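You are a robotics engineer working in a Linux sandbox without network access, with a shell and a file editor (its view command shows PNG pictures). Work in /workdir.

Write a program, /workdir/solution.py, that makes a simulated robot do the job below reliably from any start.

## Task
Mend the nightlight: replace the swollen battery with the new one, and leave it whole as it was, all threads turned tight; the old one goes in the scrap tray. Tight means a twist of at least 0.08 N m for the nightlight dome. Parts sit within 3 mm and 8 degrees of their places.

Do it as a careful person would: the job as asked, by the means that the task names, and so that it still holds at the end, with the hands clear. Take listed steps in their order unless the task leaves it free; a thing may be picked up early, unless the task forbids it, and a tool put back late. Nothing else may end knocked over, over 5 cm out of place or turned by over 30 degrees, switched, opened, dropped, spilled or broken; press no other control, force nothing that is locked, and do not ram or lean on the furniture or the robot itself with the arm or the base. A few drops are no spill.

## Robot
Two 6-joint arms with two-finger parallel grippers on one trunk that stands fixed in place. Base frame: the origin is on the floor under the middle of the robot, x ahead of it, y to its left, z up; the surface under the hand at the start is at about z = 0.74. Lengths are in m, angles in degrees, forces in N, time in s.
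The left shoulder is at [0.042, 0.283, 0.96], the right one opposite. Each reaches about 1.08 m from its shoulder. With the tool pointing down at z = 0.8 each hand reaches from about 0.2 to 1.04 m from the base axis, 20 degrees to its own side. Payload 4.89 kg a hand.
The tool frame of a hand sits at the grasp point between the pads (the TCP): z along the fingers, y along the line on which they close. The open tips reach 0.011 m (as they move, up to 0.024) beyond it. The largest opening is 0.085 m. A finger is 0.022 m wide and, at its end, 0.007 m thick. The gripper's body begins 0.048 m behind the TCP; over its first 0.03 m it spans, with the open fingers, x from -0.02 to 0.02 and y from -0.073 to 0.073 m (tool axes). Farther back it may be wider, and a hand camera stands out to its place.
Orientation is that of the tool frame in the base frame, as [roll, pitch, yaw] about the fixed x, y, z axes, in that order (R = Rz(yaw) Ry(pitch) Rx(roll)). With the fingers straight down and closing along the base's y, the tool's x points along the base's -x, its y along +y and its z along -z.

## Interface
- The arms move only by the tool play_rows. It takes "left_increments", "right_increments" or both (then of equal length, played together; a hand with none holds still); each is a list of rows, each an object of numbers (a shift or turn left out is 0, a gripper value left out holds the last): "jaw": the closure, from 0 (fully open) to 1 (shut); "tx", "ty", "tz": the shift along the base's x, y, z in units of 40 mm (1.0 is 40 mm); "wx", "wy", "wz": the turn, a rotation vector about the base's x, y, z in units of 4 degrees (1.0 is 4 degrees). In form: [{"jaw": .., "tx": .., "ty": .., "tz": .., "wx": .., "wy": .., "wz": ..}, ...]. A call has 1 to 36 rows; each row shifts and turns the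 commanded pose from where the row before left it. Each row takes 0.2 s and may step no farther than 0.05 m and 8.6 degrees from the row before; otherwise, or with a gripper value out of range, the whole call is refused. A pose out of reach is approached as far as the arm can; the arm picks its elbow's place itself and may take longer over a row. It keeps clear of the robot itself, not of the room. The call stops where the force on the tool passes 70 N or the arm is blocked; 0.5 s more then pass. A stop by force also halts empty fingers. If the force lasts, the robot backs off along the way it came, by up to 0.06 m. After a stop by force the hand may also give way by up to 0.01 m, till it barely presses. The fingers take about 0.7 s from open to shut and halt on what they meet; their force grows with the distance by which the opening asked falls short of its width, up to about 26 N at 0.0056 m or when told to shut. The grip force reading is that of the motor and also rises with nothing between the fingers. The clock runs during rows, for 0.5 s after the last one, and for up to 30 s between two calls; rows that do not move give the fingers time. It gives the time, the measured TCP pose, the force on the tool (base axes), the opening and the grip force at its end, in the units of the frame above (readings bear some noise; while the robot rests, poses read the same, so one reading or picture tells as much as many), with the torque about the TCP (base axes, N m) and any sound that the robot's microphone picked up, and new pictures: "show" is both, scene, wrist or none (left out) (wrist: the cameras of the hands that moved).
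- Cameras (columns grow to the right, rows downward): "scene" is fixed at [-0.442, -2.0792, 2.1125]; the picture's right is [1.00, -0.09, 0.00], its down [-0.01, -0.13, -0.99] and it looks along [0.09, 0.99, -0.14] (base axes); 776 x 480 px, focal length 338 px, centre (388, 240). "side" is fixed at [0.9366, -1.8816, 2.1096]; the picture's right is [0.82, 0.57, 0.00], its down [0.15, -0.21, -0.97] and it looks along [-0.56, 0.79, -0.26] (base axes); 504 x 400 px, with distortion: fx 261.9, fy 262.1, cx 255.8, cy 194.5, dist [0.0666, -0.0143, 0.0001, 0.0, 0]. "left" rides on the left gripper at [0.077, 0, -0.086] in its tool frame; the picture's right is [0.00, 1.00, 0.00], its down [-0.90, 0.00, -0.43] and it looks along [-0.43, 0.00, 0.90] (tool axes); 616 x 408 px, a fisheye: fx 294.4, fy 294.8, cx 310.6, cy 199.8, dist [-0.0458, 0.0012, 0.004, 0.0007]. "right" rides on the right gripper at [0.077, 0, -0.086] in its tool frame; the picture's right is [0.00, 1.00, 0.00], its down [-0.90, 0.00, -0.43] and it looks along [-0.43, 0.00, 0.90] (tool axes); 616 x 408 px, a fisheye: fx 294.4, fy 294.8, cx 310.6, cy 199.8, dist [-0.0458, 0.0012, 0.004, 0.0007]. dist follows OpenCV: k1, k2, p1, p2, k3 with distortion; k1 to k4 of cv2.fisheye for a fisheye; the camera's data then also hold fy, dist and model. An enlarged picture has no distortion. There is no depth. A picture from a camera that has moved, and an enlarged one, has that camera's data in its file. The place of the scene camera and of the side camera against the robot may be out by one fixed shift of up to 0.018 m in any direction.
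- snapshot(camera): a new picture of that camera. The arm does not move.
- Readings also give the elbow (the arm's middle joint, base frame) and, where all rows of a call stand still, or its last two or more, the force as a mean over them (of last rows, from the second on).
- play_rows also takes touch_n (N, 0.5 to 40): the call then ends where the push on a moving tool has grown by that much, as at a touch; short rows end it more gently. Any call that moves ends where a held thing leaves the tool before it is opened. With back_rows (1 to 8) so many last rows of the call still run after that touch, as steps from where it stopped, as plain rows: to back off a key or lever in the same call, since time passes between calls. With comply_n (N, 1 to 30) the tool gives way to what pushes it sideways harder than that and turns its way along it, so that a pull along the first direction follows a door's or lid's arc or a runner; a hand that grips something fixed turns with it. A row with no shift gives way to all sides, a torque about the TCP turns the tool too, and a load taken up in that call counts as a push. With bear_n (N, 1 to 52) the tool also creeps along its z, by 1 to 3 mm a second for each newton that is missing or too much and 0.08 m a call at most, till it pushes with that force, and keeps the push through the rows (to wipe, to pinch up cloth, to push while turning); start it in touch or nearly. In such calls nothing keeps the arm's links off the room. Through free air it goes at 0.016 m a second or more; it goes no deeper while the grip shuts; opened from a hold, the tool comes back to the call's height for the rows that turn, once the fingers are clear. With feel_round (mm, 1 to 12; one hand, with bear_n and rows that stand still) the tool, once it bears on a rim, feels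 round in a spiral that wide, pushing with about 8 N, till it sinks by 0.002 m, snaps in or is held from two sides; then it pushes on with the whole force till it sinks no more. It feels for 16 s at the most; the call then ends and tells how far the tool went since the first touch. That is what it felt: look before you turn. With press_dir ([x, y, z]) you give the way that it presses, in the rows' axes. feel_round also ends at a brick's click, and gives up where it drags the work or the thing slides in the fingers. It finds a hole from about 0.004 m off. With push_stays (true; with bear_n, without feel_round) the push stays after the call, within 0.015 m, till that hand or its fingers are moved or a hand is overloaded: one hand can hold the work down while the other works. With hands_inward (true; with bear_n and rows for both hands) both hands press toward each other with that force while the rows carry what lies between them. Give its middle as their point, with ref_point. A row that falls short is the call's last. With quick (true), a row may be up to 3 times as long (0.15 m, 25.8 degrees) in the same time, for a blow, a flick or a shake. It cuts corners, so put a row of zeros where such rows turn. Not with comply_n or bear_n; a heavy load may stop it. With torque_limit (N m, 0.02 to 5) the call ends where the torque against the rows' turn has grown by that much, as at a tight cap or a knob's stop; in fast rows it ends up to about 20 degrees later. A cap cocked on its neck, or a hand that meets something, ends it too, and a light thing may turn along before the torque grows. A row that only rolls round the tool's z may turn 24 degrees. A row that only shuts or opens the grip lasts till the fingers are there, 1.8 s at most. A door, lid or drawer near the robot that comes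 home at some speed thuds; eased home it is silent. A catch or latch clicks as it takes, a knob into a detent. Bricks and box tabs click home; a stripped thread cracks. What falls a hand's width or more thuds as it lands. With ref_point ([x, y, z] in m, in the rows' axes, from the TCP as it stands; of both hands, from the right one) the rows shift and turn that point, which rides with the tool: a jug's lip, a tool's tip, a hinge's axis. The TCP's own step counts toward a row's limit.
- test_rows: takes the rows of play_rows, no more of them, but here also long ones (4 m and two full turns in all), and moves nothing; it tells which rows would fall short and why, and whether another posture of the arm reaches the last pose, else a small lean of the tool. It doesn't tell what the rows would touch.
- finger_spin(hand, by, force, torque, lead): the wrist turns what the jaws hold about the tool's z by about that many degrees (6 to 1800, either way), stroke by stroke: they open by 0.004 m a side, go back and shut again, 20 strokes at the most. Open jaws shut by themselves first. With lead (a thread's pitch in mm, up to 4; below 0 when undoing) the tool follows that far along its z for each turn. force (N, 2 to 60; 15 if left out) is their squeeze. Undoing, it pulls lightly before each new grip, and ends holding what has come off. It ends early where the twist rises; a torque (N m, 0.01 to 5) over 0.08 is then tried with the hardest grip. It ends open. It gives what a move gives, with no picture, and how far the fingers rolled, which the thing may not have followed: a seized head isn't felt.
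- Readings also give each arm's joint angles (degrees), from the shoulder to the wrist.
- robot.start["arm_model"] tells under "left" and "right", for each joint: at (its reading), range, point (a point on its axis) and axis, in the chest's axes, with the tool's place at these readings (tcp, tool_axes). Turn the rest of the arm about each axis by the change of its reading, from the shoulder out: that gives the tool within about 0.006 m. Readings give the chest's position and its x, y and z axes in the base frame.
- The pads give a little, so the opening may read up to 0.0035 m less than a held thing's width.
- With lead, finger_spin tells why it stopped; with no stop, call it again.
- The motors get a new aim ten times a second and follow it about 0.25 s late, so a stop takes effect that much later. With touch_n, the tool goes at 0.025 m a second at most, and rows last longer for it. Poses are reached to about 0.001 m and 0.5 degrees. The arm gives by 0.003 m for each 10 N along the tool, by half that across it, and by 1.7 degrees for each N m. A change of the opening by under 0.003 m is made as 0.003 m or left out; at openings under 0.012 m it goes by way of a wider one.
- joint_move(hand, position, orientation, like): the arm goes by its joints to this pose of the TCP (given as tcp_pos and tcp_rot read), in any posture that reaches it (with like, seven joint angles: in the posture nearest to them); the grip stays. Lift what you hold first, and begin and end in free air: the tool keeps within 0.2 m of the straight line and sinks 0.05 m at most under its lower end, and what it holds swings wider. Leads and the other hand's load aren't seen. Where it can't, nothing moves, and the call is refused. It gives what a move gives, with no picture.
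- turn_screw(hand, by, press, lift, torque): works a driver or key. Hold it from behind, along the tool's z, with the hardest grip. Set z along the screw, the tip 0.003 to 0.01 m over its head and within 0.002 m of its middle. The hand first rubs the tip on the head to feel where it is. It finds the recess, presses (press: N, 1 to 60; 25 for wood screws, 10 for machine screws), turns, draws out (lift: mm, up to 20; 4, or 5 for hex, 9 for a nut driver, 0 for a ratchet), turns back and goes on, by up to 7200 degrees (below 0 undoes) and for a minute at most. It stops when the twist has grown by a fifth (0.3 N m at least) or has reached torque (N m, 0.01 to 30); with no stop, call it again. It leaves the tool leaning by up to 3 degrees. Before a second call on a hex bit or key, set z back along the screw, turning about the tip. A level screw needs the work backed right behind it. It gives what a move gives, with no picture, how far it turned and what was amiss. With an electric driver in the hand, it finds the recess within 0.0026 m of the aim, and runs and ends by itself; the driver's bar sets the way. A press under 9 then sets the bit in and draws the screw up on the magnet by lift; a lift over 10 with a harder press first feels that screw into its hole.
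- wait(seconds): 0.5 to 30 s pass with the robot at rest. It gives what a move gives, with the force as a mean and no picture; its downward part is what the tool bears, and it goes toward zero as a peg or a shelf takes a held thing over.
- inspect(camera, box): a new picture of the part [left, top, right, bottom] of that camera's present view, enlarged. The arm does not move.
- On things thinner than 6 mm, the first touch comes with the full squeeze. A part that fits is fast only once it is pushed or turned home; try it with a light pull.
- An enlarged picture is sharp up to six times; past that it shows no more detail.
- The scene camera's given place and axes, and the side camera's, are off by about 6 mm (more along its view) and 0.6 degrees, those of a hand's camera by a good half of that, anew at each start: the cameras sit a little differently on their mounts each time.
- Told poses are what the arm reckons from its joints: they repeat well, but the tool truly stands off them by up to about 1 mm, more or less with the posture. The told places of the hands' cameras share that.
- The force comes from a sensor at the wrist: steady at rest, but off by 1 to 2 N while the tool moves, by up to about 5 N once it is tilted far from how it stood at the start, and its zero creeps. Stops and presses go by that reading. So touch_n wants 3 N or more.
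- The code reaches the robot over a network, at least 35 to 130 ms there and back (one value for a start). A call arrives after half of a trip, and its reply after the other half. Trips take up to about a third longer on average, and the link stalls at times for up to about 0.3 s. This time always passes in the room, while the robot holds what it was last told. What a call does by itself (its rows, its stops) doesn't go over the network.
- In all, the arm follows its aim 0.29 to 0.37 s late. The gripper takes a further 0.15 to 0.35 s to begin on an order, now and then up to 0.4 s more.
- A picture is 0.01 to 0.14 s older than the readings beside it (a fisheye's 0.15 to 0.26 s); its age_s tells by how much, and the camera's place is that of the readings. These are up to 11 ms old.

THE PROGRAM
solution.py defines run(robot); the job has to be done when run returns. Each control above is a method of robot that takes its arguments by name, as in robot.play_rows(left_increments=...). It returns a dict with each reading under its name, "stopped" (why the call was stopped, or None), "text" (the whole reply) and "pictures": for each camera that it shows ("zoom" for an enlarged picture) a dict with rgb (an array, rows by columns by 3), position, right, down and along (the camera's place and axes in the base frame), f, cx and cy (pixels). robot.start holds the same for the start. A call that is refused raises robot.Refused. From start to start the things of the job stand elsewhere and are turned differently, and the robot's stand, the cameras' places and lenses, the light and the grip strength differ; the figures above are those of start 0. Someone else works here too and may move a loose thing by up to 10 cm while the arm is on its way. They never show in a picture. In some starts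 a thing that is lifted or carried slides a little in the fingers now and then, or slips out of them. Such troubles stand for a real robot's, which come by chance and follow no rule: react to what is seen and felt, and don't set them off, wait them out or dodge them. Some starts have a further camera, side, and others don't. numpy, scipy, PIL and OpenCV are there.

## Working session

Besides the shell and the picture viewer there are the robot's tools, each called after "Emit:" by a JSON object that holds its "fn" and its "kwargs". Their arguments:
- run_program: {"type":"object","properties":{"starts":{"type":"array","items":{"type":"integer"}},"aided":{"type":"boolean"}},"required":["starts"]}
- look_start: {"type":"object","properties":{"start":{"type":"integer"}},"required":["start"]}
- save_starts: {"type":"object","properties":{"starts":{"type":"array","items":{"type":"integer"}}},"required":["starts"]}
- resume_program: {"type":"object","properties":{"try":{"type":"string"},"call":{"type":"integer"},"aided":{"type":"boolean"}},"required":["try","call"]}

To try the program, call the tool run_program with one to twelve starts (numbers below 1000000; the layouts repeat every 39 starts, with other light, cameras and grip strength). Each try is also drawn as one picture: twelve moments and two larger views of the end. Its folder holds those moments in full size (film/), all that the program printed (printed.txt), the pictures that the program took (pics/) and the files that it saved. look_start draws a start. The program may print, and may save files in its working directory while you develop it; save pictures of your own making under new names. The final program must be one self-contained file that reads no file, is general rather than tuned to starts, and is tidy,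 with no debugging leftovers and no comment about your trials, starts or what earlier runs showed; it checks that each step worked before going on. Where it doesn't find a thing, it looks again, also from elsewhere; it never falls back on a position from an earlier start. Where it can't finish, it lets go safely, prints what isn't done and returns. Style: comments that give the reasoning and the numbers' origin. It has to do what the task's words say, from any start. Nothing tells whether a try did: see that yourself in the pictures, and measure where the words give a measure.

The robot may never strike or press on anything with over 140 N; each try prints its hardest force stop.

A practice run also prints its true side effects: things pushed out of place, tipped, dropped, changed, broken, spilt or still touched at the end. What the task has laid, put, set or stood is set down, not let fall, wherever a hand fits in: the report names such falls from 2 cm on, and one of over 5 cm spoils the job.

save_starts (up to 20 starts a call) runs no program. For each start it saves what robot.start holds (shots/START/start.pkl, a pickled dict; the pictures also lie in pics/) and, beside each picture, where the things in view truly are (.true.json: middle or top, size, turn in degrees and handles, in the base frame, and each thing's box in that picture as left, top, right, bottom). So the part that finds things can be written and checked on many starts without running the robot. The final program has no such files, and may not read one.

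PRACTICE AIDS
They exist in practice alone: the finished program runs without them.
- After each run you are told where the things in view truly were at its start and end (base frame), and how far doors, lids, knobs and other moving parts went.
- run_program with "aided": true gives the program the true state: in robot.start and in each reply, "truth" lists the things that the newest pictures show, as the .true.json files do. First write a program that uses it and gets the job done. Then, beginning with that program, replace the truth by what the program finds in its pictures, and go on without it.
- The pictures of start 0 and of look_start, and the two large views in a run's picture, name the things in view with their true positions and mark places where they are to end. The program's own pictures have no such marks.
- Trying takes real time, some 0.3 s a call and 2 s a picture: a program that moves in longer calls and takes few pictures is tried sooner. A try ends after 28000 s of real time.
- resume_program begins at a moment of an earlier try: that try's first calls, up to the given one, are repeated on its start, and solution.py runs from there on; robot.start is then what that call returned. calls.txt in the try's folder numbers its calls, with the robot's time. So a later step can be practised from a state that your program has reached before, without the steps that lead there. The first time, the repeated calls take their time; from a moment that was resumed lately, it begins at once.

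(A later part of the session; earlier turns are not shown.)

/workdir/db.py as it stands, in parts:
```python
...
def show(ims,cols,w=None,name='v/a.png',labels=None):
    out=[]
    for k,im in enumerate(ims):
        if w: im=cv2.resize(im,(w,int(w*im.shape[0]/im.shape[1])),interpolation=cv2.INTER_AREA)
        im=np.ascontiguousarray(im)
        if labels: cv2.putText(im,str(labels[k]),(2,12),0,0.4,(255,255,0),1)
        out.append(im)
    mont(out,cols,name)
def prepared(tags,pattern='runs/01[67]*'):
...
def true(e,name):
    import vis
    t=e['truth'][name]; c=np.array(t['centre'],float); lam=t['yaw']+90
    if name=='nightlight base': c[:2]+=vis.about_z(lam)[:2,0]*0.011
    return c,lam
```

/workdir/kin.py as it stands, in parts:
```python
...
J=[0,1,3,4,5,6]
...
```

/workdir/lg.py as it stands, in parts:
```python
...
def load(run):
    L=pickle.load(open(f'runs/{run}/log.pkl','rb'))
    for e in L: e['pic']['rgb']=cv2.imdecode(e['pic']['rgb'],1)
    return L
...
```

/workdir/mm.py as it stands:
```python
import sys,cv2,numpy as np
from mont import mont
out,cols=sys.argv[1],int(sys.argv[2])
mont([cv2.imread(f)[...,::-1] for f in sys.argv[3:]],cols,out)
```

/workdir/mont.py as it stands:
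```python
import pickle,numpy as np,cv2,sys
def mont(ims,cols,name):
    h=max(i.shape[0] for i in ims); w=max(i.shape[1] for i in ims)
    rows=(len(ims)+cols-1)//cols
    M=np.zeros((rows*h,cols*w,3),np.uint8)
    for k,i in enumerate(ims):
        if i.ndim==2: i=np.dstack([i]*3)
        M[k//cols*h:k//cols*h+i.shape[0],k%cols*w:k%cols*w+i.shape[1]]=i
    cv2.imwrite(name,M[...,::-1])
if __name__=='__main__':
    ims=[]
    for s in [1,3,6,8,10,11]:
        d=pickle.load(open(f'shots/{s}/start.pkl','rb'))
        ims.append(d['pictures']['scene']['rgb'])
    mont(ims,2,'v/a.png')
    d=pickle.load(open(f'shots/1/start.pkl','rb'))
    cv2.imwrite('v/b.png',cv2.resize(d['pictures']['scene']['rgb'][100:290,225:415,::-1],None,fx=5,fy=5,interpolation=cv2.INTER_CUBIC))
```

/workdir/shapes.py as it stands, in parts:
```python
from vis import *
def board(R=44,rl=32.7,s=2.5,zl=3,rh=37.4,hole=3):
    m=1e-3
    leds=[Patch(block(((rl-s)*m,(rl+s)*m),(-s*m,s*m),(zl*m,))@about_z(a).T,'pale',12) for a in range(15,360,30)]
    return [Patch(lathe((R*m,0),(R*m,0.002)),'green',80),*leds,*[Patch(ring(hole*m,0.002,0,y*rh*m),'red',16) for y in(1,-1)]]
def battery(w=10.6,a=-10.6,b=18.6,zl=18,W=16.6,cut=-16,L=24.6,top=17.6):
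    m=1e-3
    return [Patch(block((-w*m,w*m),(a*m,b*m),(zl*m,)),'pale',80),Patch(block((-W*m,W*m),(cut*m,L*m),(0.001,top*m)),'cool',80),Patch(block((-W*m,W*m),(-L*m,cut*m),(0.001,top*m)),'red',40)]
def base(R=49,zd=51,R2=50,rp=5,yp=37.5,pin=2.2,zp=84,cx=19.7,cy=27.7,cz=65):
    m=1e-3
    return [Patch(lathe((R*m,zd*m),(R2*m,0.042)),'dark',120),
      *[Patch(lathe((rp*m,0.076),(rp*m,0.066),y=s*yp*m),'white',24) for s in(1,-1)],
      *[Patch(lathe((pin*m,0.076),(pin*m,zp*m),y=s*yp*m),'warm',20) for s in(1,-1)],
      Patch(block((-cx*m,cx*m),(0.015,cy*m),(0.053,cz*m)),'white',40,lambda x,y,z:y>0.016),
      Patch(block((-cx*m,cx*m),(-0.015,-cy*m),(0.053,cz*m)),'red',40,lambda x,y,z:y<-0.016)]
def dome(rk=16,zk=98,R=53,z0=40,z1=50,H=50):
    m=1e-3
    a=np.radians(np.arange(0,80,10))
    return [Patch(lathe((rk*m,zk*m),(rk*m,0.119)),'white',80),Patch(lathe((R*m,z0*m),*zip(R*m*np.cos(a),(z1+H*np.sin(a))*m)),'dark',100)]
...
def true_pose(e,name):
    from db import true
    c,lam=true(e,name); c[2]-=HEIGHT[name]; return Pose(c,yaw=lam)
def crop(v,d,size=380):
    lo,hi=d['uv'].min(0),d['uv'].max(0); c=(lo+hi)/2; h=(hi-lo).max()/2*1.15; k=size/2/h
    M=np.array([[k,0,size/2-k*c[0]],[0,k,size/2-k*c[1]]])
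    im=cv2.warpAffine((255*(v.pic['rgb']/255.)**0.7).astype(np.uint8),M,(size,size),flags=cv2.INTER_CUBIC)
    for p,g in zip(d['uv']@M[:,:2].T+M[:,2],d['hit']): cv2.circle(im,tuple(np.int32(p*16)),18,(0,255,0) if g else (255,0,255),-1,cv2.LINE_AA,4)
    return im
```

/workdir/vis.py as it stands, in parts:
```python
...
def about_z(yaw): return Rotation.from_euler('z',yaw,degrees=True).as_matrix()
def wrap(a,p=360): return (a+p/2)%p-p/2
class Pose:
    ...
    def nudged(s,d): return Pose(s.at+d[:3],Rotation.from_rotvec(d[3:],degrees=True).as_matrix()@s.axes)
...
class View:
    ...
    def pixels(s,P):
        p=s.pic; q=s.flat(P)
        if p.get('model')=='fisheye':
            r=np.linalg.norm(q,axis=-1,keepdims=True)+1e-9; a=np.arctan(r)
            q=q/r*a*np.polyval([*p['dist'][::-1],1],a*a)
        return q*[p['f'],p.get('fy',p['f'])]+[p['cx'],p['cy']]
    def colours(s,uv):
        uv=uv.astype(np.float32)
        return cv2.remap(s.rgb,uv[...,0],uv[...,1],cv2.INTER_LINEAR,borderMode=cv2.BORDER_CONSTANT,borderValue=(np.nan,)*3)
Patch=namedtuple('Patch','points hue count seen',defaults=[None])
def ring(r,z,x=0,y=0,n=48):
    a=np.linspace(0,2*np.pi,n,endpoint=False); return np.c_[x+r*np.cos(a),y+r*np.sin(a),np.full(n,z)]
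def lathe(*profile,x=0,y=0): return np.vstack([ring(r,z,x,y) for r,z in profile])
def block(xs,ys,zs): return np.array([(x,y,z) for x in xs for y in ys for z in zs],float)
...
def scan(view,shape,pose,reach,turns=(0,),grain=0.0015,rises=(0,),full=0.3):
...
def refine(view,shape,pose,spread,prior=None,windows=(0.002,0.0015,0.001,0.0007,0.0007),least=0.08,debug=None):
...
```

View /workdir/v/a.png

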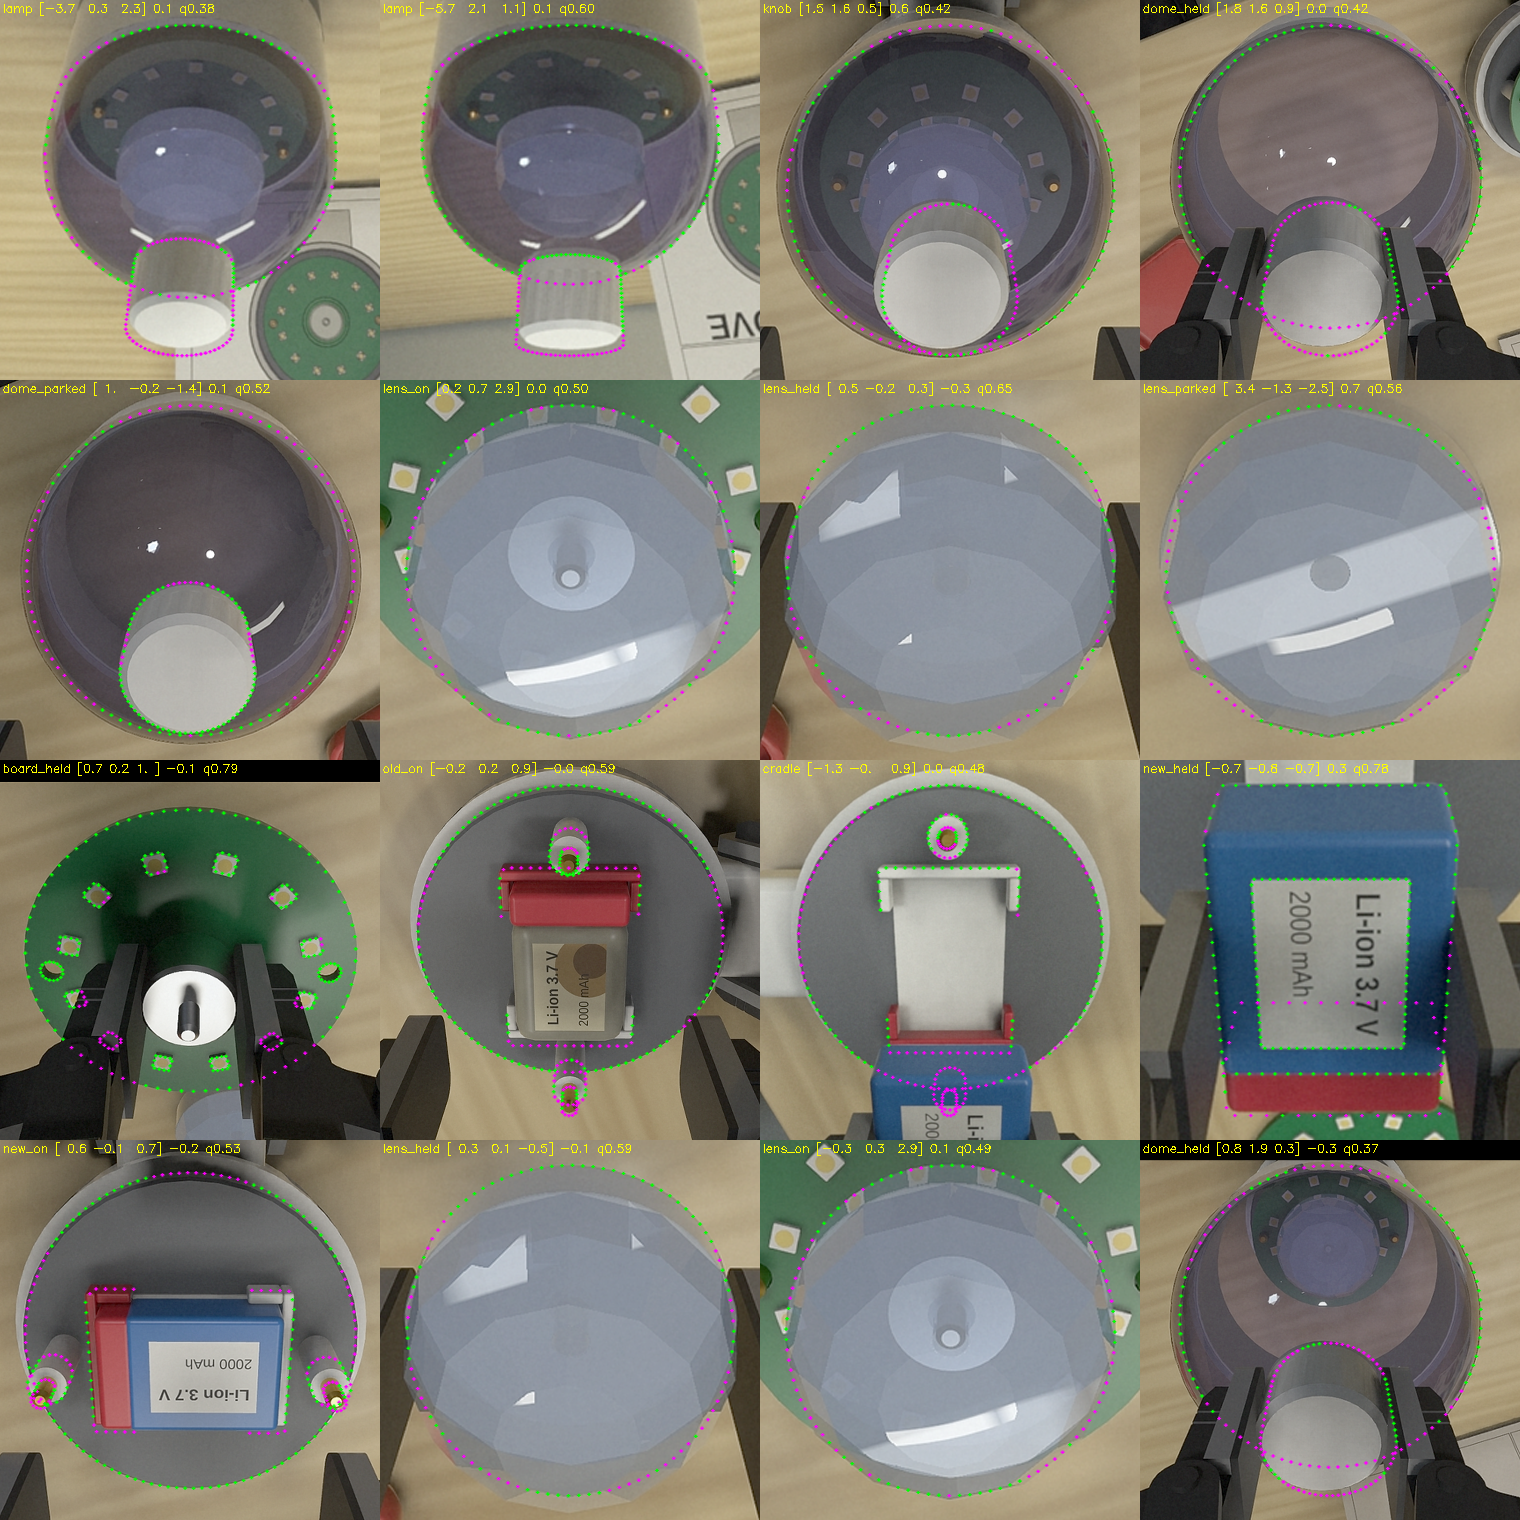

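```bash
cd /workdir && python3 - <<'EOF'
s=open('shapes.py').read()
a=s.index('def dome('); b=s.index('HEIGHT=')
s=s[:a]+'''def dome(rk=16,zk=97,zc=117,rt=14.5,R=51.5,z0=41,z1=50,H=48):
    m=1e-3
    a=np.radians(np.arange(0,80,10))
    return [Patch(lathe((rk*m,zk*m),(rk*m,zc*m),(rt*m,0.119)),'white',100),Patch(lathe((R*m,z0*m),*zip(R*m*np.cos(a),(z1+H*np.sin(a))*m)),'dark',100)]
def lens(R=27,z1=10,Rf=27,H=22,r2=25,r3=19,z2=18.5,z3=25.5):
    m=1e-3
    facets=np.vstack([ring(r*m,z*m,n=12) for r,z in((Rf,z1),(r2,z2),(r3,z3),(10,z1+H-1.6))])
    return [Patch(np.vstack([lathe((R*m,0),(R*m,z1*m)),facets]),'cool',120),Patch(facets,'cool',60)]
'''+s[b:]
open('shapes.py','w').write(s)
EOF
cat > fitdims.py <<'EOF'
import sys,inspect
from db import *; from shapes import *
import shapes
CFG={'dome':('nightlight dome',['lamp','knob','dome_held','dome_parked'],(0,)),'lens':('prism lens',['lens_on','lens_held','lens_parked'],np.arange(-15,15,3)),
'base':('nightlight base',['old_on','cradle','new_on'],(0,)),'board':('light board',['board_on','board_held','board_parked'],(0,)),'battery':('new battery',['new_parked','new_held','new_on'],(0,))}
def main(kind):
    name,tags,turns=CFG[kind]; f=getattr(shapes,kind)
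    par={k:float(v.default) for k,v in inspect.signature(f).parameters.items()}
    E=[]
    for k,e in enumerate(prepared(tags)):
        if e['run'].endswith('start1') and e['i']>34: continue
        if len(E)<36 and np.random.RandomState(k).rand()<{'dome':0.35,'lens':0.45,'base':0.8,'board':0.45,'battery':0.6}[kind]:
            e['t']=true_pose(e,name); e['p']=scan(e['view'],f(),e['t'],0.003,turns,grain=0.001); E.append(e)
    def run(par):
        sh=f(**par); out=[]
        for e in E:
            d={}; p,q=refine(e['view'],sh,e['p'],[0.01,0.01,0.0002,0,0,3],prior=Pose(e['t'].at,e['p'].axes),windows=(0.002,0.001,0.001),debug=d); out.append((p,q,d))
        return out
    def cost(par): return np.mean([np.mean(np.where(d['good'],np.minimum(np.abs(d['res'])*1000,0.6),0.6)) for p,q,d in run(par)])
    c=cost(par); print(len(E),c)
    for st in (1,0.5,0.2):
        for rep in range(2):
            for j in par:
                for s in (1,-1):
                    moved=False
                    while True:
                        y={**par,j:round(par[j]+s*st,2)}; cy=cost(y)
                        if cy<c-1e-4: par,c,moved=y,cy,True
                        else: break
                    if moved: break
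        print(kind,st,par,round(c,3),flush=True)
    out=run(par)
    err=np.array([np.r_[about_z(e['t'].yaw).T@(p.at-e['t'].at)*1000,wrap(p.yaw-e['t'].yaw),q] for e,(p,q,d) in zip(E,out)])
    print('mean',err.mean(0).round(2),'sd',err.std(0).round(2))
    show([crop(e['view'],d) for e,(p,q,d) in zip(E,out)][:8],4,name=f'v/{kind}.png')
for k in sys.argv[1:]: main(k)
EOF
(OMP_NUM_THREADS=1 python3 fitdims.py dome base > d1.txt 2>&1 &) ; OMP_NUM_THREADS=1 python3 fitdims.py lens battery board > d2.txt 2>&1; sleep 20; cat d1.txt d2.txt; python3 mm.py v/a.png 1 v/dome.png v/lens.png
```

```text
36 0.40193143029569867
dome 1 {'rk': 16.0, 'zk': 99.0, 'zc': 117.0, 'rt': 14.5, 'R': 51.5, 'z0': 38.0, 'z1': 50.0, 'H': 49.0} 0.374
dome 0.5 {'rk': 16.0, 'zk': 99.0, 'zc': 117.0, 'rt': 14.0, 'R': 51.5, 'z0': 38.0, 'z1': 50.0, 'H': 48.5} 0.371
dome 0.2 {'rk': 16.2, 'zk': 99.0, 'zc': 116.6, 'rt': 14.0, 'R': 51.3, 'z0': 37.2, 'z1': 50.2, 'H': 48.5} 0.343
mean [ 0.14  0.1  -0.02  0.08  0.61] sd [0.81 0.7  0.24 0.43 0.17]
35 0.3706832539446374
base 1 {'R': 50.0, 'zd': 50.0, 'R2': 50.0, 'rp': 5.0, 'yp': 37.5, 'pin': 2.2, 'zp': 84.0, 'cx': 19.7, 'cy': 27.7, 'cz': 65.0} 0.303
base 0.5 {'R': 50.0, 'zd': 49.5, 'R2': 50.0, 'rp': 5.0, 'yp': 37.5, 'pin': 2.2, 'zp': 83.5, 'cx': 19.7, 'cy': 27.7, 'cz': 65.0} 0.3
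base 0.2 {'R': 50.0, 'zd': 49.9, 'R2': 50.0, 'rp': 5.0, 'yp': 37.3, 'pin': 2.4, 'zp': 83.1, 'cx': 19.9, 'cy': 27.7, 'cz': 65.2} 0.278
mean [ 0.01 -0.35 -0.38  0.06  0.71] sd [0.68 0.78 0.37 0.34 0.05]
36 0.3982560473502724
lens 1 {'R': 27.0, 'z1': 8.0, 'Rf': 27.0, 'H': 22.0, 'r2': 25.0, 'r3': 20.0, 'z2': 18.5, 'z3': 25.5} 0.349
lens 0.5 {'R': 27.0, 'z1': 8.5, 'Rf': 27.5, 'H': 22.0, 'r2': 25.0, 'r3': 20.0, 'z2': 19.0, 'z3': 26.0} 0.334
lens 0.2 {'R': 27.2, 'z1': 8.3, 'Rf': 27.3, 'H': 22.0, 'r2': 25.0, 'r3': 19.8, 'z2': 18.8, 'z3': 26.0} 0.326
mean [0.27 0.17 0.04 0.69 0.58] sd [0.56 0.56 0.25 2.91 0.11]
34 0.20514880316534367
battery 1 {'w': 10.6, 'a': -10.6, 'b': 18.6, 'zl': 18.0, 'W': 16.6, 'cut': -16.0, 'L': 24.6, 'top': 17.6} 0.205
battery 0.5 {'w': 10.6, 'a': -10.6, 'b': 18.6, 'zl': 18.5, 'W': 16.6, 'cut': -16.5, 'L': 24.6, 'top': 17.6} 0.18
battery 0.2 {'w': 10.6, 'a': -10.6, 'b': 18.4, 'zl': 18.5, 'W': 16.6, 'cut': -16.5, 'L': 24.4, 'top': 17.6} 0.175
mean [-0.04 -0.09 -0.15  0.04  0.84] sd [0.44 0.59 0.27 0.35 0.03]
36 0.26218020423496546
board 1 {'R': 45.0, 'rl': 32.7, 's': 2.5, 'zl': 3.0, 'rh': 37.4, 'hole': 3.0} 0.211
board 0.5 {'R': 44.5, 'rl': 32.7, 's': 2.5, 'zl': 3.0, 'rh': 37.4, 'hole': 3.0} 0.184
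board 0.2 {'R': 44.7, 'rl': 32.7, 's': 2.5, 'zl': 3.0, 'rh': 37.6, 'hole': 3.0} 0.17
mean [ 1.27  0.3  -0.97 -0.07  0.88] sd [0.43 0.53 0.45 0.26 0.07]
```

View /workdir/v/a.png

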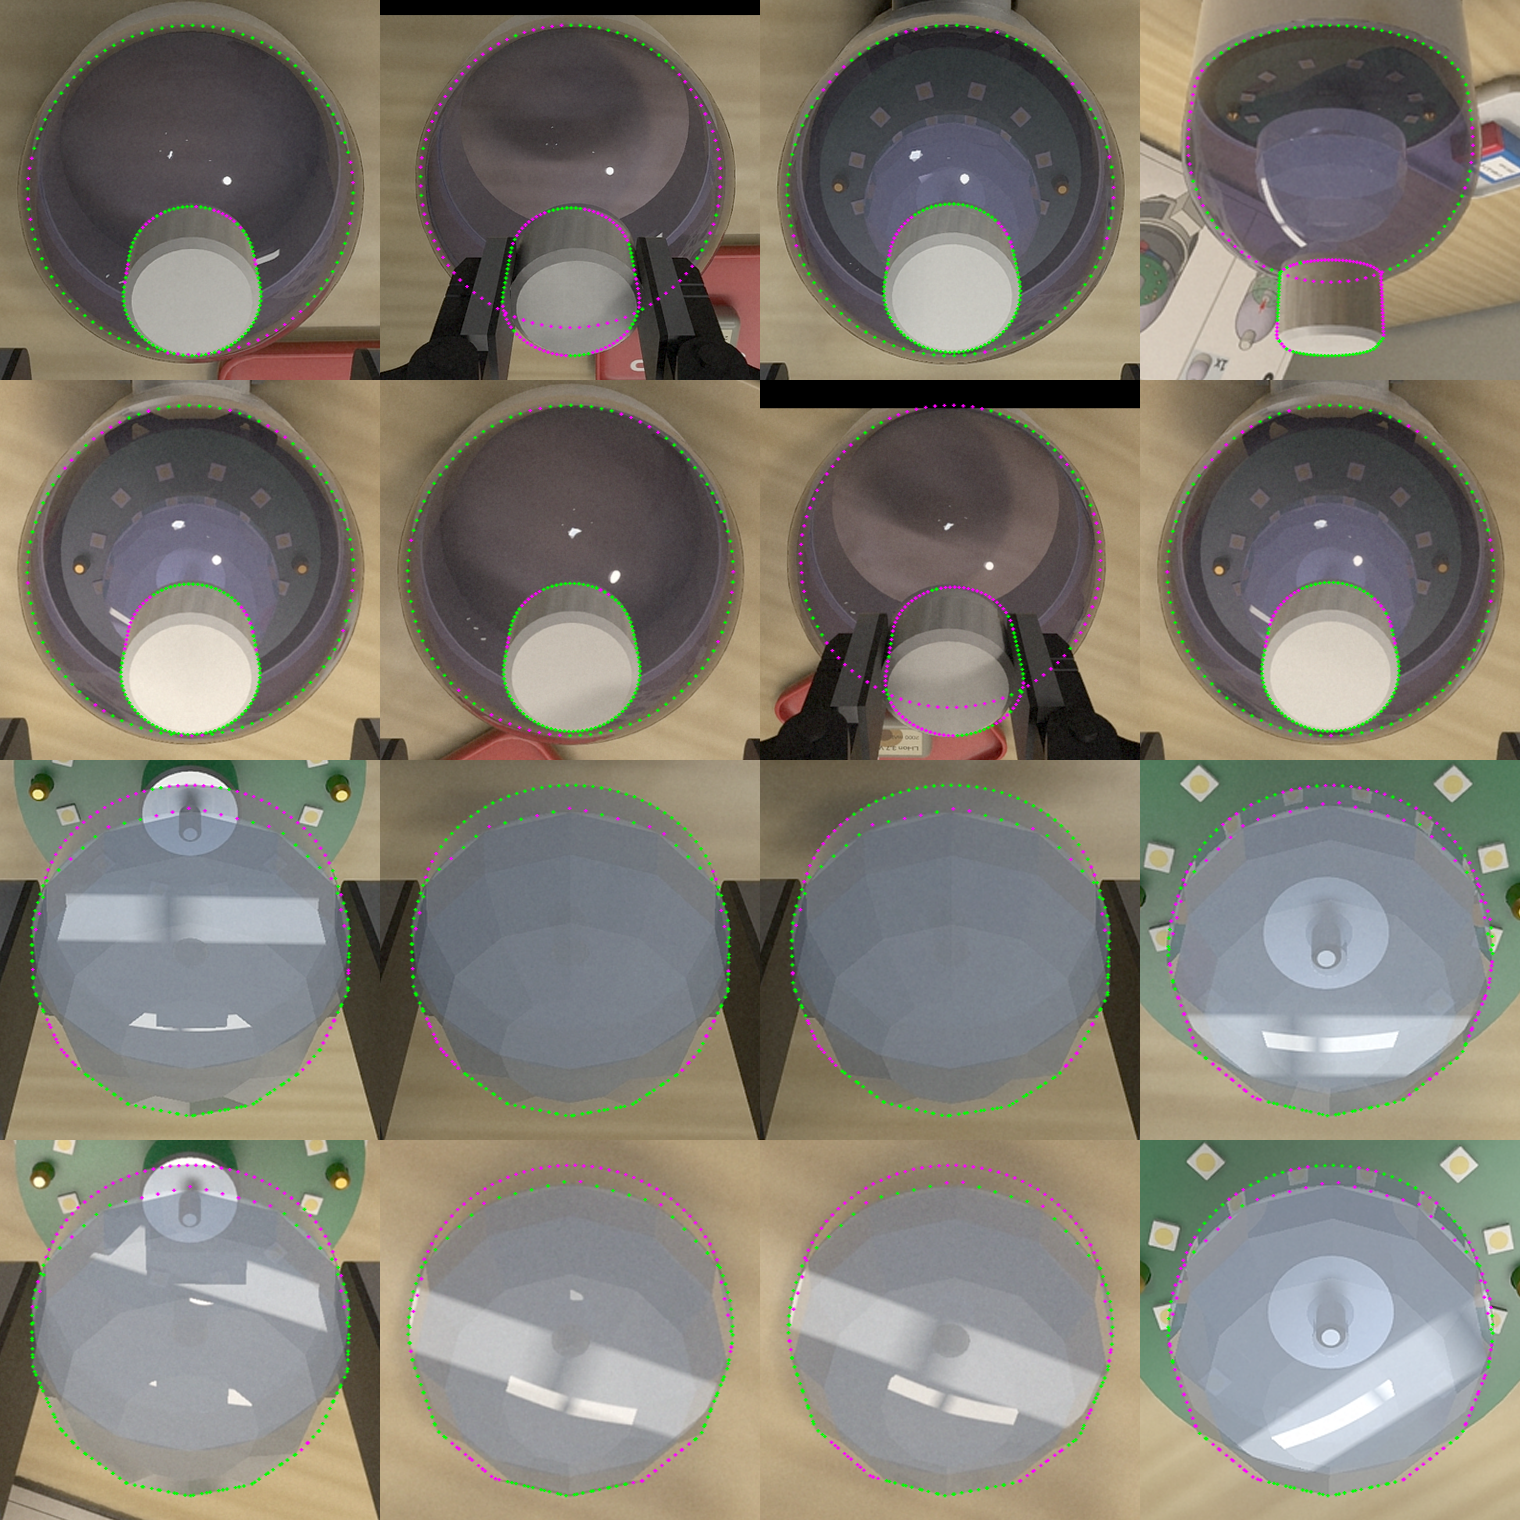

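```bash
cd /workdir && python3 - <<'EOF'
s=open('shapes.py').read()
a=s.index('def dome('); b=s.index('def lens(')
s=s[:a]+'''def dome(rk=16.2,zk=99,zc=116.6,rt=14,R=51.3,R0=51.3,z0=37.2,z1=50.2,H=48.5):
    m=1e-3
    a=np.radians(np.arange(0,80,10))
    return [Patch(lathe((rk*m,zk*m),(rk*m,zc*m),(rt*m,0.119)),'white',70),Patch(ring(rt*m,0.119),'white',40),Patch(lathe((R0*m,z0*m),*zip(R*m*np.cos(a),(z1+H*np.sin(a))*m)),'dark',100)]
'''+s[b:]
s=s.replace("R=44,rl=32.7,s=2.5,zl=3,rh=37.4,hole=3","R=44,rl=32.2,s=2.45,zl=4,rh=37,hole=3").replace("lathe((R*m,0),(R*m,0.002)),'green',80","lathe((R*m,0.001),(R*m,0.003)),'green',80").replace("ring(hole*m,0.002,0","ring(hole*m,0.003,0")
s=s.replace("w=10.6,a=-10.6,b=18.6,zl=18,W=16.6,cut=-16,L=24.6,top=17.6","w=10.6,a=-10.6,b=18.4,zl=18.5,W=16.6,cut=-16.5,L=24.4,top=17.6")
s=s.replace("R=49,zd=51,R2=50,rp=5,yp=37.5,pin=2.2,zp=84,cx=19.7,cy=27.7,cz=65","R=49.8,zd=50.5,R2=49.8,rp=5,yp=37,pin=2.4,zp=84,cx=19.8,cy=27.6,cz=65.8")
s=s.replace("R=27,z1=10,Rf=27,H=22,r2=25,r3=19,z2=18.5,z3=25.5","R=27.2,z1=8.3,Rf=27.3,H=22,r2=25,r3=19.8,z2=18.8,z3=26")
open('shapes.py','w').write(s)
s=open('fitdims.py').read()
s=s.replace("['lamp','knob','dome_held','dome_parked']","['knob','dome_held','dome_parked']").replace("'dome':0.35","'dome':0.42")
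open('fitdims.py','w').write(s)
EOF
cat > ev.py <<'EOF'
import sys
from db import *; from shapes import *
import shapes
from collections import defaultdict
CFG={'dome':('nightlight dome',['knob','dome_held','dome_parked'],(0,)),'lens':('prism lens',['lens_on','lens_held','lens_parked'],np.arange(-15,15,3)),
'base':('nightlight base',['old_on','cradle','new_on'],(0,)),'board':('light board',['board_on','board_held','board_parked'],(0,)),'battery':('new battery',['new_parked','new_held','new_on'],(0,))}
for kind in sys.argv[1:]:
    name,tags,turns=CFG[kind]; sh=getattr(shapes,kind)(); R=defaultdict(list)
    for e in prepared(tags):
        if e['run'].endswith('start1') and e['i']>34: continue
        t=true_pose(e,name); g=t.nudged(np.r_[np.random.uniform(-0.004,0.004,2),0,0,0,0])
        p=scan(e['view'],sh,g,0.009,turns); held='held' in e['tag']
        p,q=refine(e['view'],sh,p,[0.01,0.01,0.001 if held else 0.0005,0,0,3],prior=Pose(t.at,p.axes))
        p2,q2=refine(e['view'],sh,p,[0.01,0.01,0.001,2,2,3],prior=p)
        w=e['axes'].T@Rotation.from_matrix(p2.axes@p.axes.T).as_rotvec(degrees=True)
        R[e['tag'],e['hand'][0]].append(np.r_[e['axes'].T@(p.at-t.at)*1000,wrap(p.yaw-t.yaw),q,w[:2]])
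    for k,v in R.items(): print(kind,k,len(v),'mean',np.mean(v,0).round(2),'sd',np.std(v,0).round(2),'minq',np.min(v,0)[4].round(2))
EOF
(OMP_NUM_THREADS=1 python3 fitdims.py dome > d1.txt 2>&1 &) ; OMP_NUM_THREADS=1 python3 ev.py board base battery lens; sleep 45; cat d1.txt
```

```text
board ('board_on', 'r') 21 mean [-0.1   0.1   0.09 -0.01  0.88 -0.08  0.31] sd [0.48 0.53 0.41 0.26 0.02 0.19 0.19] minq 0.84
board ('board_held', 'r') 42 mean [-0.23  0.12  0.12 -0.06  0.84 -0.07  0.32] sd [0.35 0.51 0.55 0.25 0.01 0.19 0.19] minq 0.8
board ('board_parked', 'r') 23 mean [-0.09  0.17  0.27 -0.06  0.99 -0.08  0.29] sd [0.4  0.72 0.33 0.26 0.06 0.19 0.19] minq 0.71
base ('old_on', 'r') 11 mean [-0.19  0.25  0.79 -0.03  0.71 -0.1  -0.18] sd [0.48 0.62 0.4  0.2  0.01 0.21 0.2 ] minq 0.7
base ('cradle', 'l') 11 mean [-0.58 -0.46  0.24  0.08  0.64  0.2  -0.14] sd [0.54 0.57 0.22 0.22 0.02 0.23 0.21] minq 0.61
base ('new_on', 'l') 11 mean [-0.85 -0.06  0.12  0.12  0.73  0.14 -0.28] sd [0.62 0.44 0.34 0.43 0.03 0.23 0.16] minq 0.65
base ('new_on', 'r') 11 mean [-0.34  0.02  0.76  0.05  0.75 -0.09 -0.19] sd [0.6  0.44 0.37 0.33 0.03 0.22 0.19] minq 0.7
battery ('new_parked', 'l') 11 mean [-0.04 -0.25  0.05  0.13  0.9   0.01  0.2 ] sd [0.58 0.28 0.26 0.33 0.01 0.25 0.23] minq 0.88
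battery ('new_held', 'l') 22 mean [-0.32 -0.01  0.34  0.13  0.84 -0.07 -0.16] sd [0.56 0.39 0.43 0.24 0.01 0.31 0.24] minq 0.82
battery ('new_on', 'l') 11 mean [-0.11 -0.04 -0.16  0.13  0.79  0.12  0.28] sd [0.61 0.55 0.36 0.46 0.01 0.22 0.18] minq 0.77
battery ('new_on', 'r') 11 mean [-0.04  0.25  0.11 -0.1   0.87 -0.04  0.36] sd [0.41 0.55 0.29 0.29 0.01 0.16 0.19] minq 0.86
lens ('lens_on', 'r') 21 mean [-0.15  0.12  0.22 -1.12  0.43 -0.26  0.4 ] sd [0.55 0.68 0.29 5.31 0.06 0.79 1.32] minq 0.31
lens ('lens_held', 'r') 42 mean [-0.28  0.06 -0.09  1.06  0.68  0.06 -0.9 ] sd [0.5  0.46 0.45 4.19 0.09 0.73 0.38] minq 0.48
lens ('lens_parked', 'r') 21 mean [-0.1  -0.15 -0.05  0.04  0.58  0.16 -0.24] sd [0.51 0.47 0.35 0.43 0.05 0.37 1.03] minq 0.53
36 0.32697680757768377
dome 1 {'rk': 16.2, 'zk': 99.0, 'zc': 116.6, 'rt': 14.0, 'R': 51.3, 'R0': 51.3, 'z0': 37.2, 'z1': 50.2, 'H': 48.5} 0.327
dome 0.5 {'rk': 16.2, 'zk': 99.0, 'zc': 116.6, 'rt': 14.0, 'R': 51.3, 'R0': 51.3, 'z0': 36.7, 'z1': 50.2, 'H': 49.0} 0.326
dome 0.2 {'rk': 16.2, 'zk': 99.0, 'zc': 116.8, 'rt': 14.0, 'R': 51.3, 'R0': 51.1, 'z0': 36.3, 'z1': 50.2, 'H': 49.2} 0.323
mean [0.12 0.34 0.06 0.09 0.66] sd [0.66 0.5  0.28 0.6  0.1 ]
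```

```bash
cd /workdir && sed -i 's/R=49.8,zd=50.5,R2=49.8,rp=5,yp=37,pin=2.4,zp=84,cx=19.8,cy=27.6,cz=65.8/R=49.55,zd=50.6,R2=49.55,rp=5,yp=37,pin=2.4,zp=84,cx=19.7,cy=27.5,cz=65.8/; s/zc=116.6,rt=14,R=51.3,R0=51.3,z0=37.2,z1=50.2,H=48.5/zc=116.8,rt=14,R=51.3,R0=51.1,z0=36.3,z1=50.2,H=49.2/' shapes.py && cat > t6.py <<'EOF'
from db import *; from shapes import *
def top(v,z,res=0.004):
    X,Y=np.meshgrid(np.arange(1.1,0.45,-res),np.arange(0.65,-0.75,-res),indexing='ij')
    return v.colours(v.pixels(np.stack([X,Y,np.full_like(X,z)],-1)))
ims=[];lab=[]
for e in prepared(['survey']):
    if e['i']>1: continue
    v=e['view']; im=top(v,0.74)
    def at(P): return v.colours(v.pixels(np.array([[P]])))[0,0]
    c,_=true(e,'nightlight dome'); b,_=true(e,'new battery') if 'new battery' in e['truth'] else (c,0)
    wood=np.nanmedian(im[70:110,170:230].reshape(-1,3),0)
    if e['hand']=='left': print(e['run'][4:],'wood',wood.round(),(wood/wood[1]).round(2),'tray',at(b+[0.04,0,-0.009]).round(),'dome',at(c+[0,0.025,0.02]).round(),at(c+[0,0,0.01]).round())
    if len(ims)<20: ims.append(np.nan_to_num(im).astype(np.uint8))
show(ims,4)
EOF
python3 t6.py
```

```text
start21 wood [173. 148. 100.] [1.17 1.   0.68] tray [163. 160. 151.] dome [71. 69. 80.] [109. 108. 141.]
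start36 wood [199. 167. 114.] [1.19 1.   0.68] tray [210. 200. 186.] dome [150. 144. 180.] [140. 129. 139.]
start1 wood [190. 167. 116.] [1.14 1.   0.7 ] tray [196. 195. 186.] dome [ 95.  94. 119.] [124. 126. 167.]
start12 wood [202. 172. 122.] [1.17 1.   0.71] tray [205. 198. 190.] dome [135. 132. 163.] [129. 126. 162.]
start15 wood [162. 138. 100.] [1.17 1.   0.73] tray [178. 176. 168.] dome [ 94.  92. 121.] [ 99.  98. 129.]
start17 wood [179. 159. 108.] [1.13 1.   0.68] tray [170. 172. 162.] dome [130. 133. 157.] [110. 112. 146.]
start18 wood [171. 145.  99.] [1.18 1.   0.69] tray [192. 185. 174.] dome [131. 126. 160.] [141. 137. 165.]
start19 wood [188. 166. 121.] [1.13 1.   0.73] tray [194. 192. 189.] dome [126. 129. 162.] [117. 120. 160.]
start22 wood [145. 129.  89.] [1.12 1.   0.69] tray [141. 143. 137.] dome [ 87.  88. 107.] [102. 104. 117.]
start27 wood [151. 127.  86.] [1.19 1.   0.67] tray [139. 137. 129.] dome [72. 68. 77.] [136. 132. 122.]
start3 wood [157. 134.  96.] [1.17 1.   0.72] tray [194. 185. 173.] dome [116. 111. 137.] [116. 111. 142.]
start33 wood [159. 145. 102.] [1.1  1.   0.71] tray [156. 162. 159.] dome [ 78.  83. 111.] [116. 117. 116.]
start7 wood [160. 142.  98.] [1.12 1.   0.69] tray [147. 149. 145.] dome [103. 106. 134.] [83. 82. 87.]
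start8 wood [175. 157. 118.] [1.11 1.   0.75] tray [200. 201. 193.] dome [107. 108. 143.] [118. 119. 150.]
```

View /workdir/v/a.png

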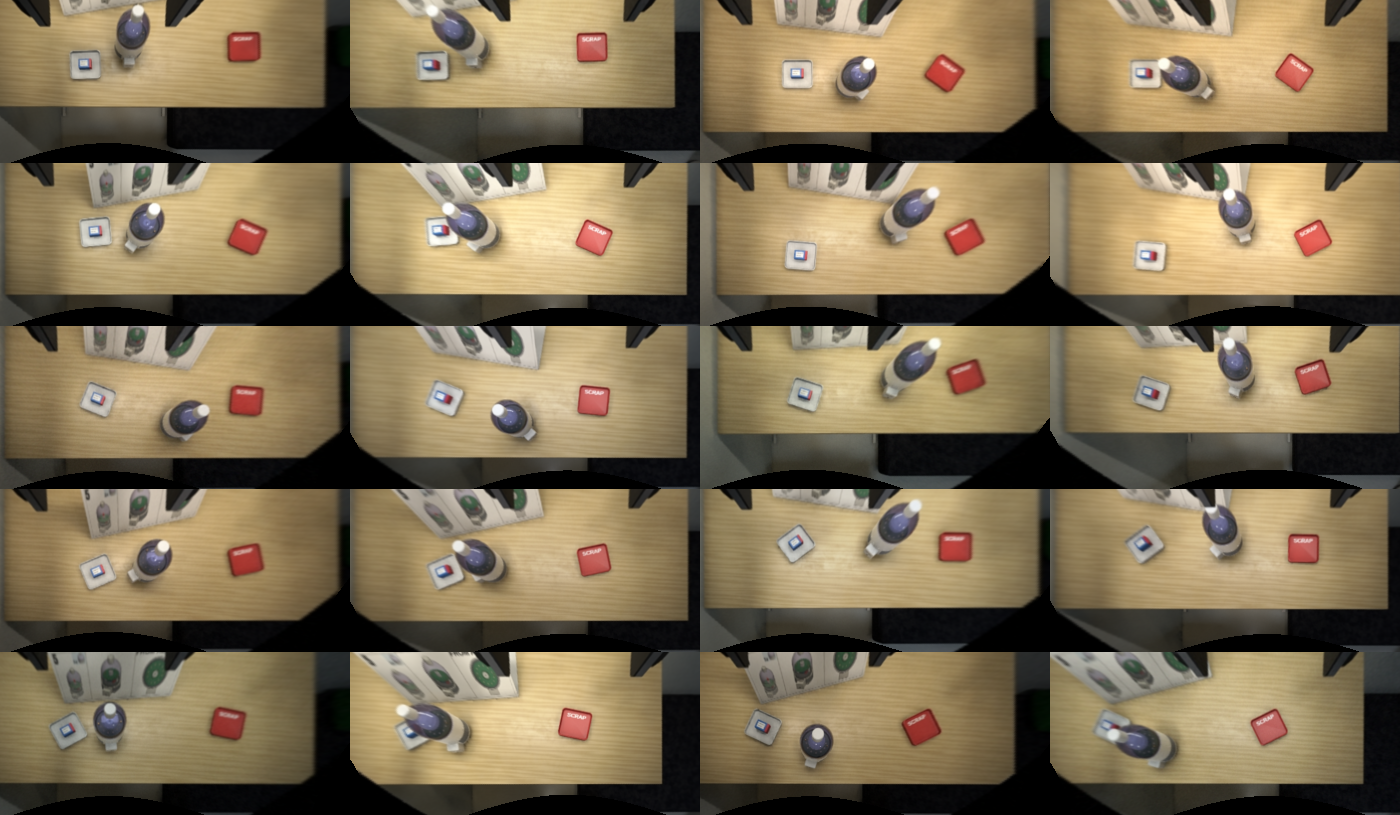

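```bash
cd /workdir && python3 - <<'EOF'
import pickle
d=pickle.load(open('shots/0/start.pkl','rb'))
for h in ('left','right'):
    m=d['arm_model'][h]; J=m['joints'] if isinstance(m,dict) and 'joints' in m else m
    print(h,[ (j['at'],j['range']) for j in J] if isinstance(J,list) else J.keys())
print([k for k in d.keys()])
EOF
grep -h -o "stopped[^']*" runs/017*/printed.txt | sed 's/[0-9.]\+/N/g' | sort | uniq -c | sort -rn | cut -c1-230; grep -A3 "battery touch" runs/017_start33/printed.txt | cut -c1-200; grep -h "spun" runs/017*/printed.txt | awk '{printf "%d ", $NF}'; grep -n "resync\|short\|stopped" lib0.py | head -3; sed -n 1,12p kin.py | cut -c1-160
```

```text
left dict_keys(['at', 'range', 'point', 'axis', 'slides', 'tcp', 'tool_axes'])
right dict_keys(['at', 'range', 'point', 'axis', 'slides', 'tcp', 'tool_axes'])
['stopped', 'text', 't', 'left_tcp_pos', 'left_tcp_rot', 'left_wrist_force', 'left_torque', 'left_finger_gap', 'left_grip_force', 'left_joint angles', 'left_elbow', 'right_tcp_pos', 'right_tcp_rot', 'right_wrist_force', 'right_torque', 'right_finger_gap', 'right_grip_force', 'right_joint angles', 'right_elbow', 'chest position', 'chest axes', 'pictures', 'arm_model']
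     11 stopped: it has come off its thread and is still held
      9 stopped: the twist at the wrist rose to the torque asked for
      8 stopped in row N (right hand): the held thing left the tool; the commanded pose is now the measured one
      6 stopped in row N (right hand): it sank and bears again, or is held from two sides; the commanded pose is now the measured one
      4 stopped in row N (left hand): the held thing left the tool; the commanded pose is now the measured one
      3 stopped in row N (right hand): the force on the tool passed its limit at N N (the readings are from after the stop); the commanded pose is now the measured one
      3 stopped in row N (left hand): it sank and bears again, or is held from two sides; the commanded pose is now the measured one
      2 stopped: the jaws are shut, and hold nothing
      1 stopped: it turns too hard, or the strokes slip, at about N N m
      1 stopped in row N (left hand): the force on the tool passed its limit at N N (the readings are from after the stop); the commanded pose is now the measured one
battery touch [0.7149 0.0856 0.8275]
       left 231.3 ['the left tool went since the first touch: [0.0035, 0.0011, -0.0011]', 'heard: snap', 'stopped in row 4 (left hand): it sank and bears again, or is held from two sides; the commande
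   bear [0.7185 0.0868 0.8209] [ 1.2 -0.8 -3.1]
felt [0.7185 0.0868 0.8209]
173 0 165 -8 170 3 170 24 34 -49 164 1 184 54 76 168 14 176 5 185 -7 167 23 21:        print(tag,'t',o['t'],h,'p',o[h+'_tcp_pos'],'r',o[h+'_tcp_rot'],'F',o[h+'_wrist_force'],'T',o[h+'_torque'],'gap',o[h+'_finger_gap'],'gf',o[h+'_grip_force'],'stop',o['stopped'])
32:            if o['stopped']: break
68:        out.append(f"{o[h+'_tcp_pos'][2]:.4f}:{f[0]:.0f},{f[1]:.0f},{f[2]:.1f}"+''.join(' '+l for l in o['text'].split('\n') if 'sound' in l or 'heard' in l or 'stopped' in l))
import pickle,json,glob,numpy as np
from scipy.spatial.transform import Rotation as Rot
from scipy.optimize import least_squares
from lib0 import down,Rz
d=pickle.load(open('shots/0/start.pkl','rb')); M=d['arm_model']
J=[0,1,3,4,5,6]
def fk(h,q):
    m=M[h]; R=np.eye(3); t=np.zeros(3); pts=[]
    for j,a in zip(J,q):
        P=np.array(m['point'][j]); A=np.array(m['axis'][j]); A=A/np.linalg.norm(A)
        pts.append(R@P+t)
        Q=Rot.from_rotvec(A*np.radians(a-m['at'][j])).as_matrix()
```

```bash
cd /workdir && python3 - <<'EOF'
import pickle
d=pickle.load(open('shots/0/start.pkl','rb'))
for h in ('left','right'):
    m=d['arm_model'][h]; print(h,m['at'],m['range'])
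import numpy as np
for s in range(0,39,6):
    d=pickle.load(open(f'shots/{s}/start.pkl','rb')); print(s,d['left_tcp_rot'],d['left_joint angles'],d['right_joint angles'])
EOF
cat > t7.py <<'EOF'
from db import *; from shapes import *
import shapes
def lamp(x0=76,w=22,z0=5,z1=37,r=2):
    m=1e-3
    pts=np.vstack([block((-x0*m+a*r*m,-0.05),(-w*m+b*r*m,w*m-b*r*m),(z0*m+c*r*m,z1*m-c*r*m)) for a,b,c in((0,1,1),(1,0,1),(1,1,0))])
    return [Patch(pts,'cool',100,lambda x,y,z:x<-0.057)]
E=[]
for e in prepared(['lamp','base','pregrasp']):
    if e['tag']=='pregrasp': continue
    e['t']=true_pose(e,'nightlight base'); e['t'].at[2]=0.74
    e['body']=[p._replace(points=p.points+[0,0,0.042]) for p in dome()] if e['tag']=='lamp' else base()
    e['p']=refine(e['view'],e['body'],scan(e['view'],e['body'],e['t'],0.003),[0.01,0.01,0.0003,0,0,0],prior=e['t'])[0]; E.append(e)
par=dict(x0=76,w=22,z0=5,z1=37,r=2)
def run(par):
    out=[]
    for e in E:
        d={}; p,q=refine(e['view'],lamp(**par),e['p'],[0,0,0,0,0,3],debug=d); out.append((p,q,d))
    return out
def cost(par): return np.mean([np.mean(np.where(d['good'],np.minimum(np.abs(d['res'])*1000,1),1)) for p,q,d in run(par)])
c=cost(par)
for st in (2,1,0.5):
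    for rep in range(2):
        for j in par:
            for s in(1,-1):
                while True:
                    y={**par,j:par[j]+s*st}; cy=cost(y)
                    if cy<c-1e-4: par,c=y,cy
                    else: break
print(par,c); ims=[];R=[]
for e in E:
    sh=e['body']+lamp(**par); d={}
    p=scan(e['view'],sh,e['t'],0.006,np.arange(-90,90,3)); p,q=refine(e['view'],sh,p,[0.01,0.01,0.001,0,0,5],debug=d)
    R.append(np.r_[(p.at-e['t'].at)*1000,wrap(p.yaw-e['t'].yaw),q]); ims.append(crop(e['view'],d,300))
print(np.mean(R,0).round(2),np.std(R,0).round(2),np.abs(R).max(0).round(2),np.min(R,0)[4]); show(ims[6:16],5)
EOF
python3 t7.py
```

```text
left [7.68, 7.76, 0.0, 97.12, 104.95, 89.99, 7.64] [[-170.0, 170.0], [-95.0, 112.0], [0.0, 0.0], [2.0, 164.0], [-66.0, 273.0], [-170.0, 170.0], [-175.0, 175.0]]
right [1.85, 9.07, 0.0, 91.39, 100.46, 90.0, 1.85] [[-170.0, 170.0], [-95.0, 112.0], [0.0, 0.0], [2.0, 164.0], [-66.0, 273.0], [-170.0, 170.0], [-175.0, 175.0]]
0 [180.0, 0.1, 179.9] [7.7, 7.8, 0.0, 97.1, 105.0, 90.0, 7.6] [1.8, 9.1, 0.0, 91.4, 100.5, 90.0, 1.8]
6 [-180.0, 0.0, 179.9] [-1.3, 9.0, 0.0, 87.3, 96.3, 90.0, -1.4] [13.4, 4.6, 0.0, 96.5, 101.1, 90.1, 13.1]
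12 [-180.0, 0.1, 180.0] [17.0, 8.0, 0.0, 89.8, 97.8, 90.0, 17.0] [5.7, -2.7, 0.0, 105.4, 102.7, 90.0, 5.8]
18 [-180.0, 0.0, -180.0] [-4.8, 4.3, 0.0, 99.8, 104.1, 90.0, -4.9] [14.4, 7.2, 0.0, 100.3, 107.5, 90.0, 14.4]
24 [-180.0, 0.0, 180.0] [8.1, 19.7, 0.0, 86.3, 106.0, 90.0, 8.1] [1.9, 15.5, 0.0, 85.1, 100.6, 90.0, 1.9]
30 [-179.9, 0.1, -179.9] [-10.2, -3.3, 0.0, 99.3, 96.1, 89.9, -10.1] [10.6, 1.0, 0.0, 93.8, 94.9, 89.9, 10.7]
36 [-180.0, 0.0, 179.9] [-7.6, 12.4, 0.0, 92.9, 105.3, 90.0, -7.6] [6.6, 22.1, 0.0, 79.9, 101.9, 90.0, 6.6]
{'x0': 75, 'w': 20, 'z0': 5, 'z1': 32.5, 'r': 2} 0.8790295375933238
[ 0.54 -0.09  0.11  1.42  0.5 ] [ 0.85  0.67  0.55 31.54  0.06] [ 2.12  1.59  1.61 90.22  0.58] 0.2792452830188679
```

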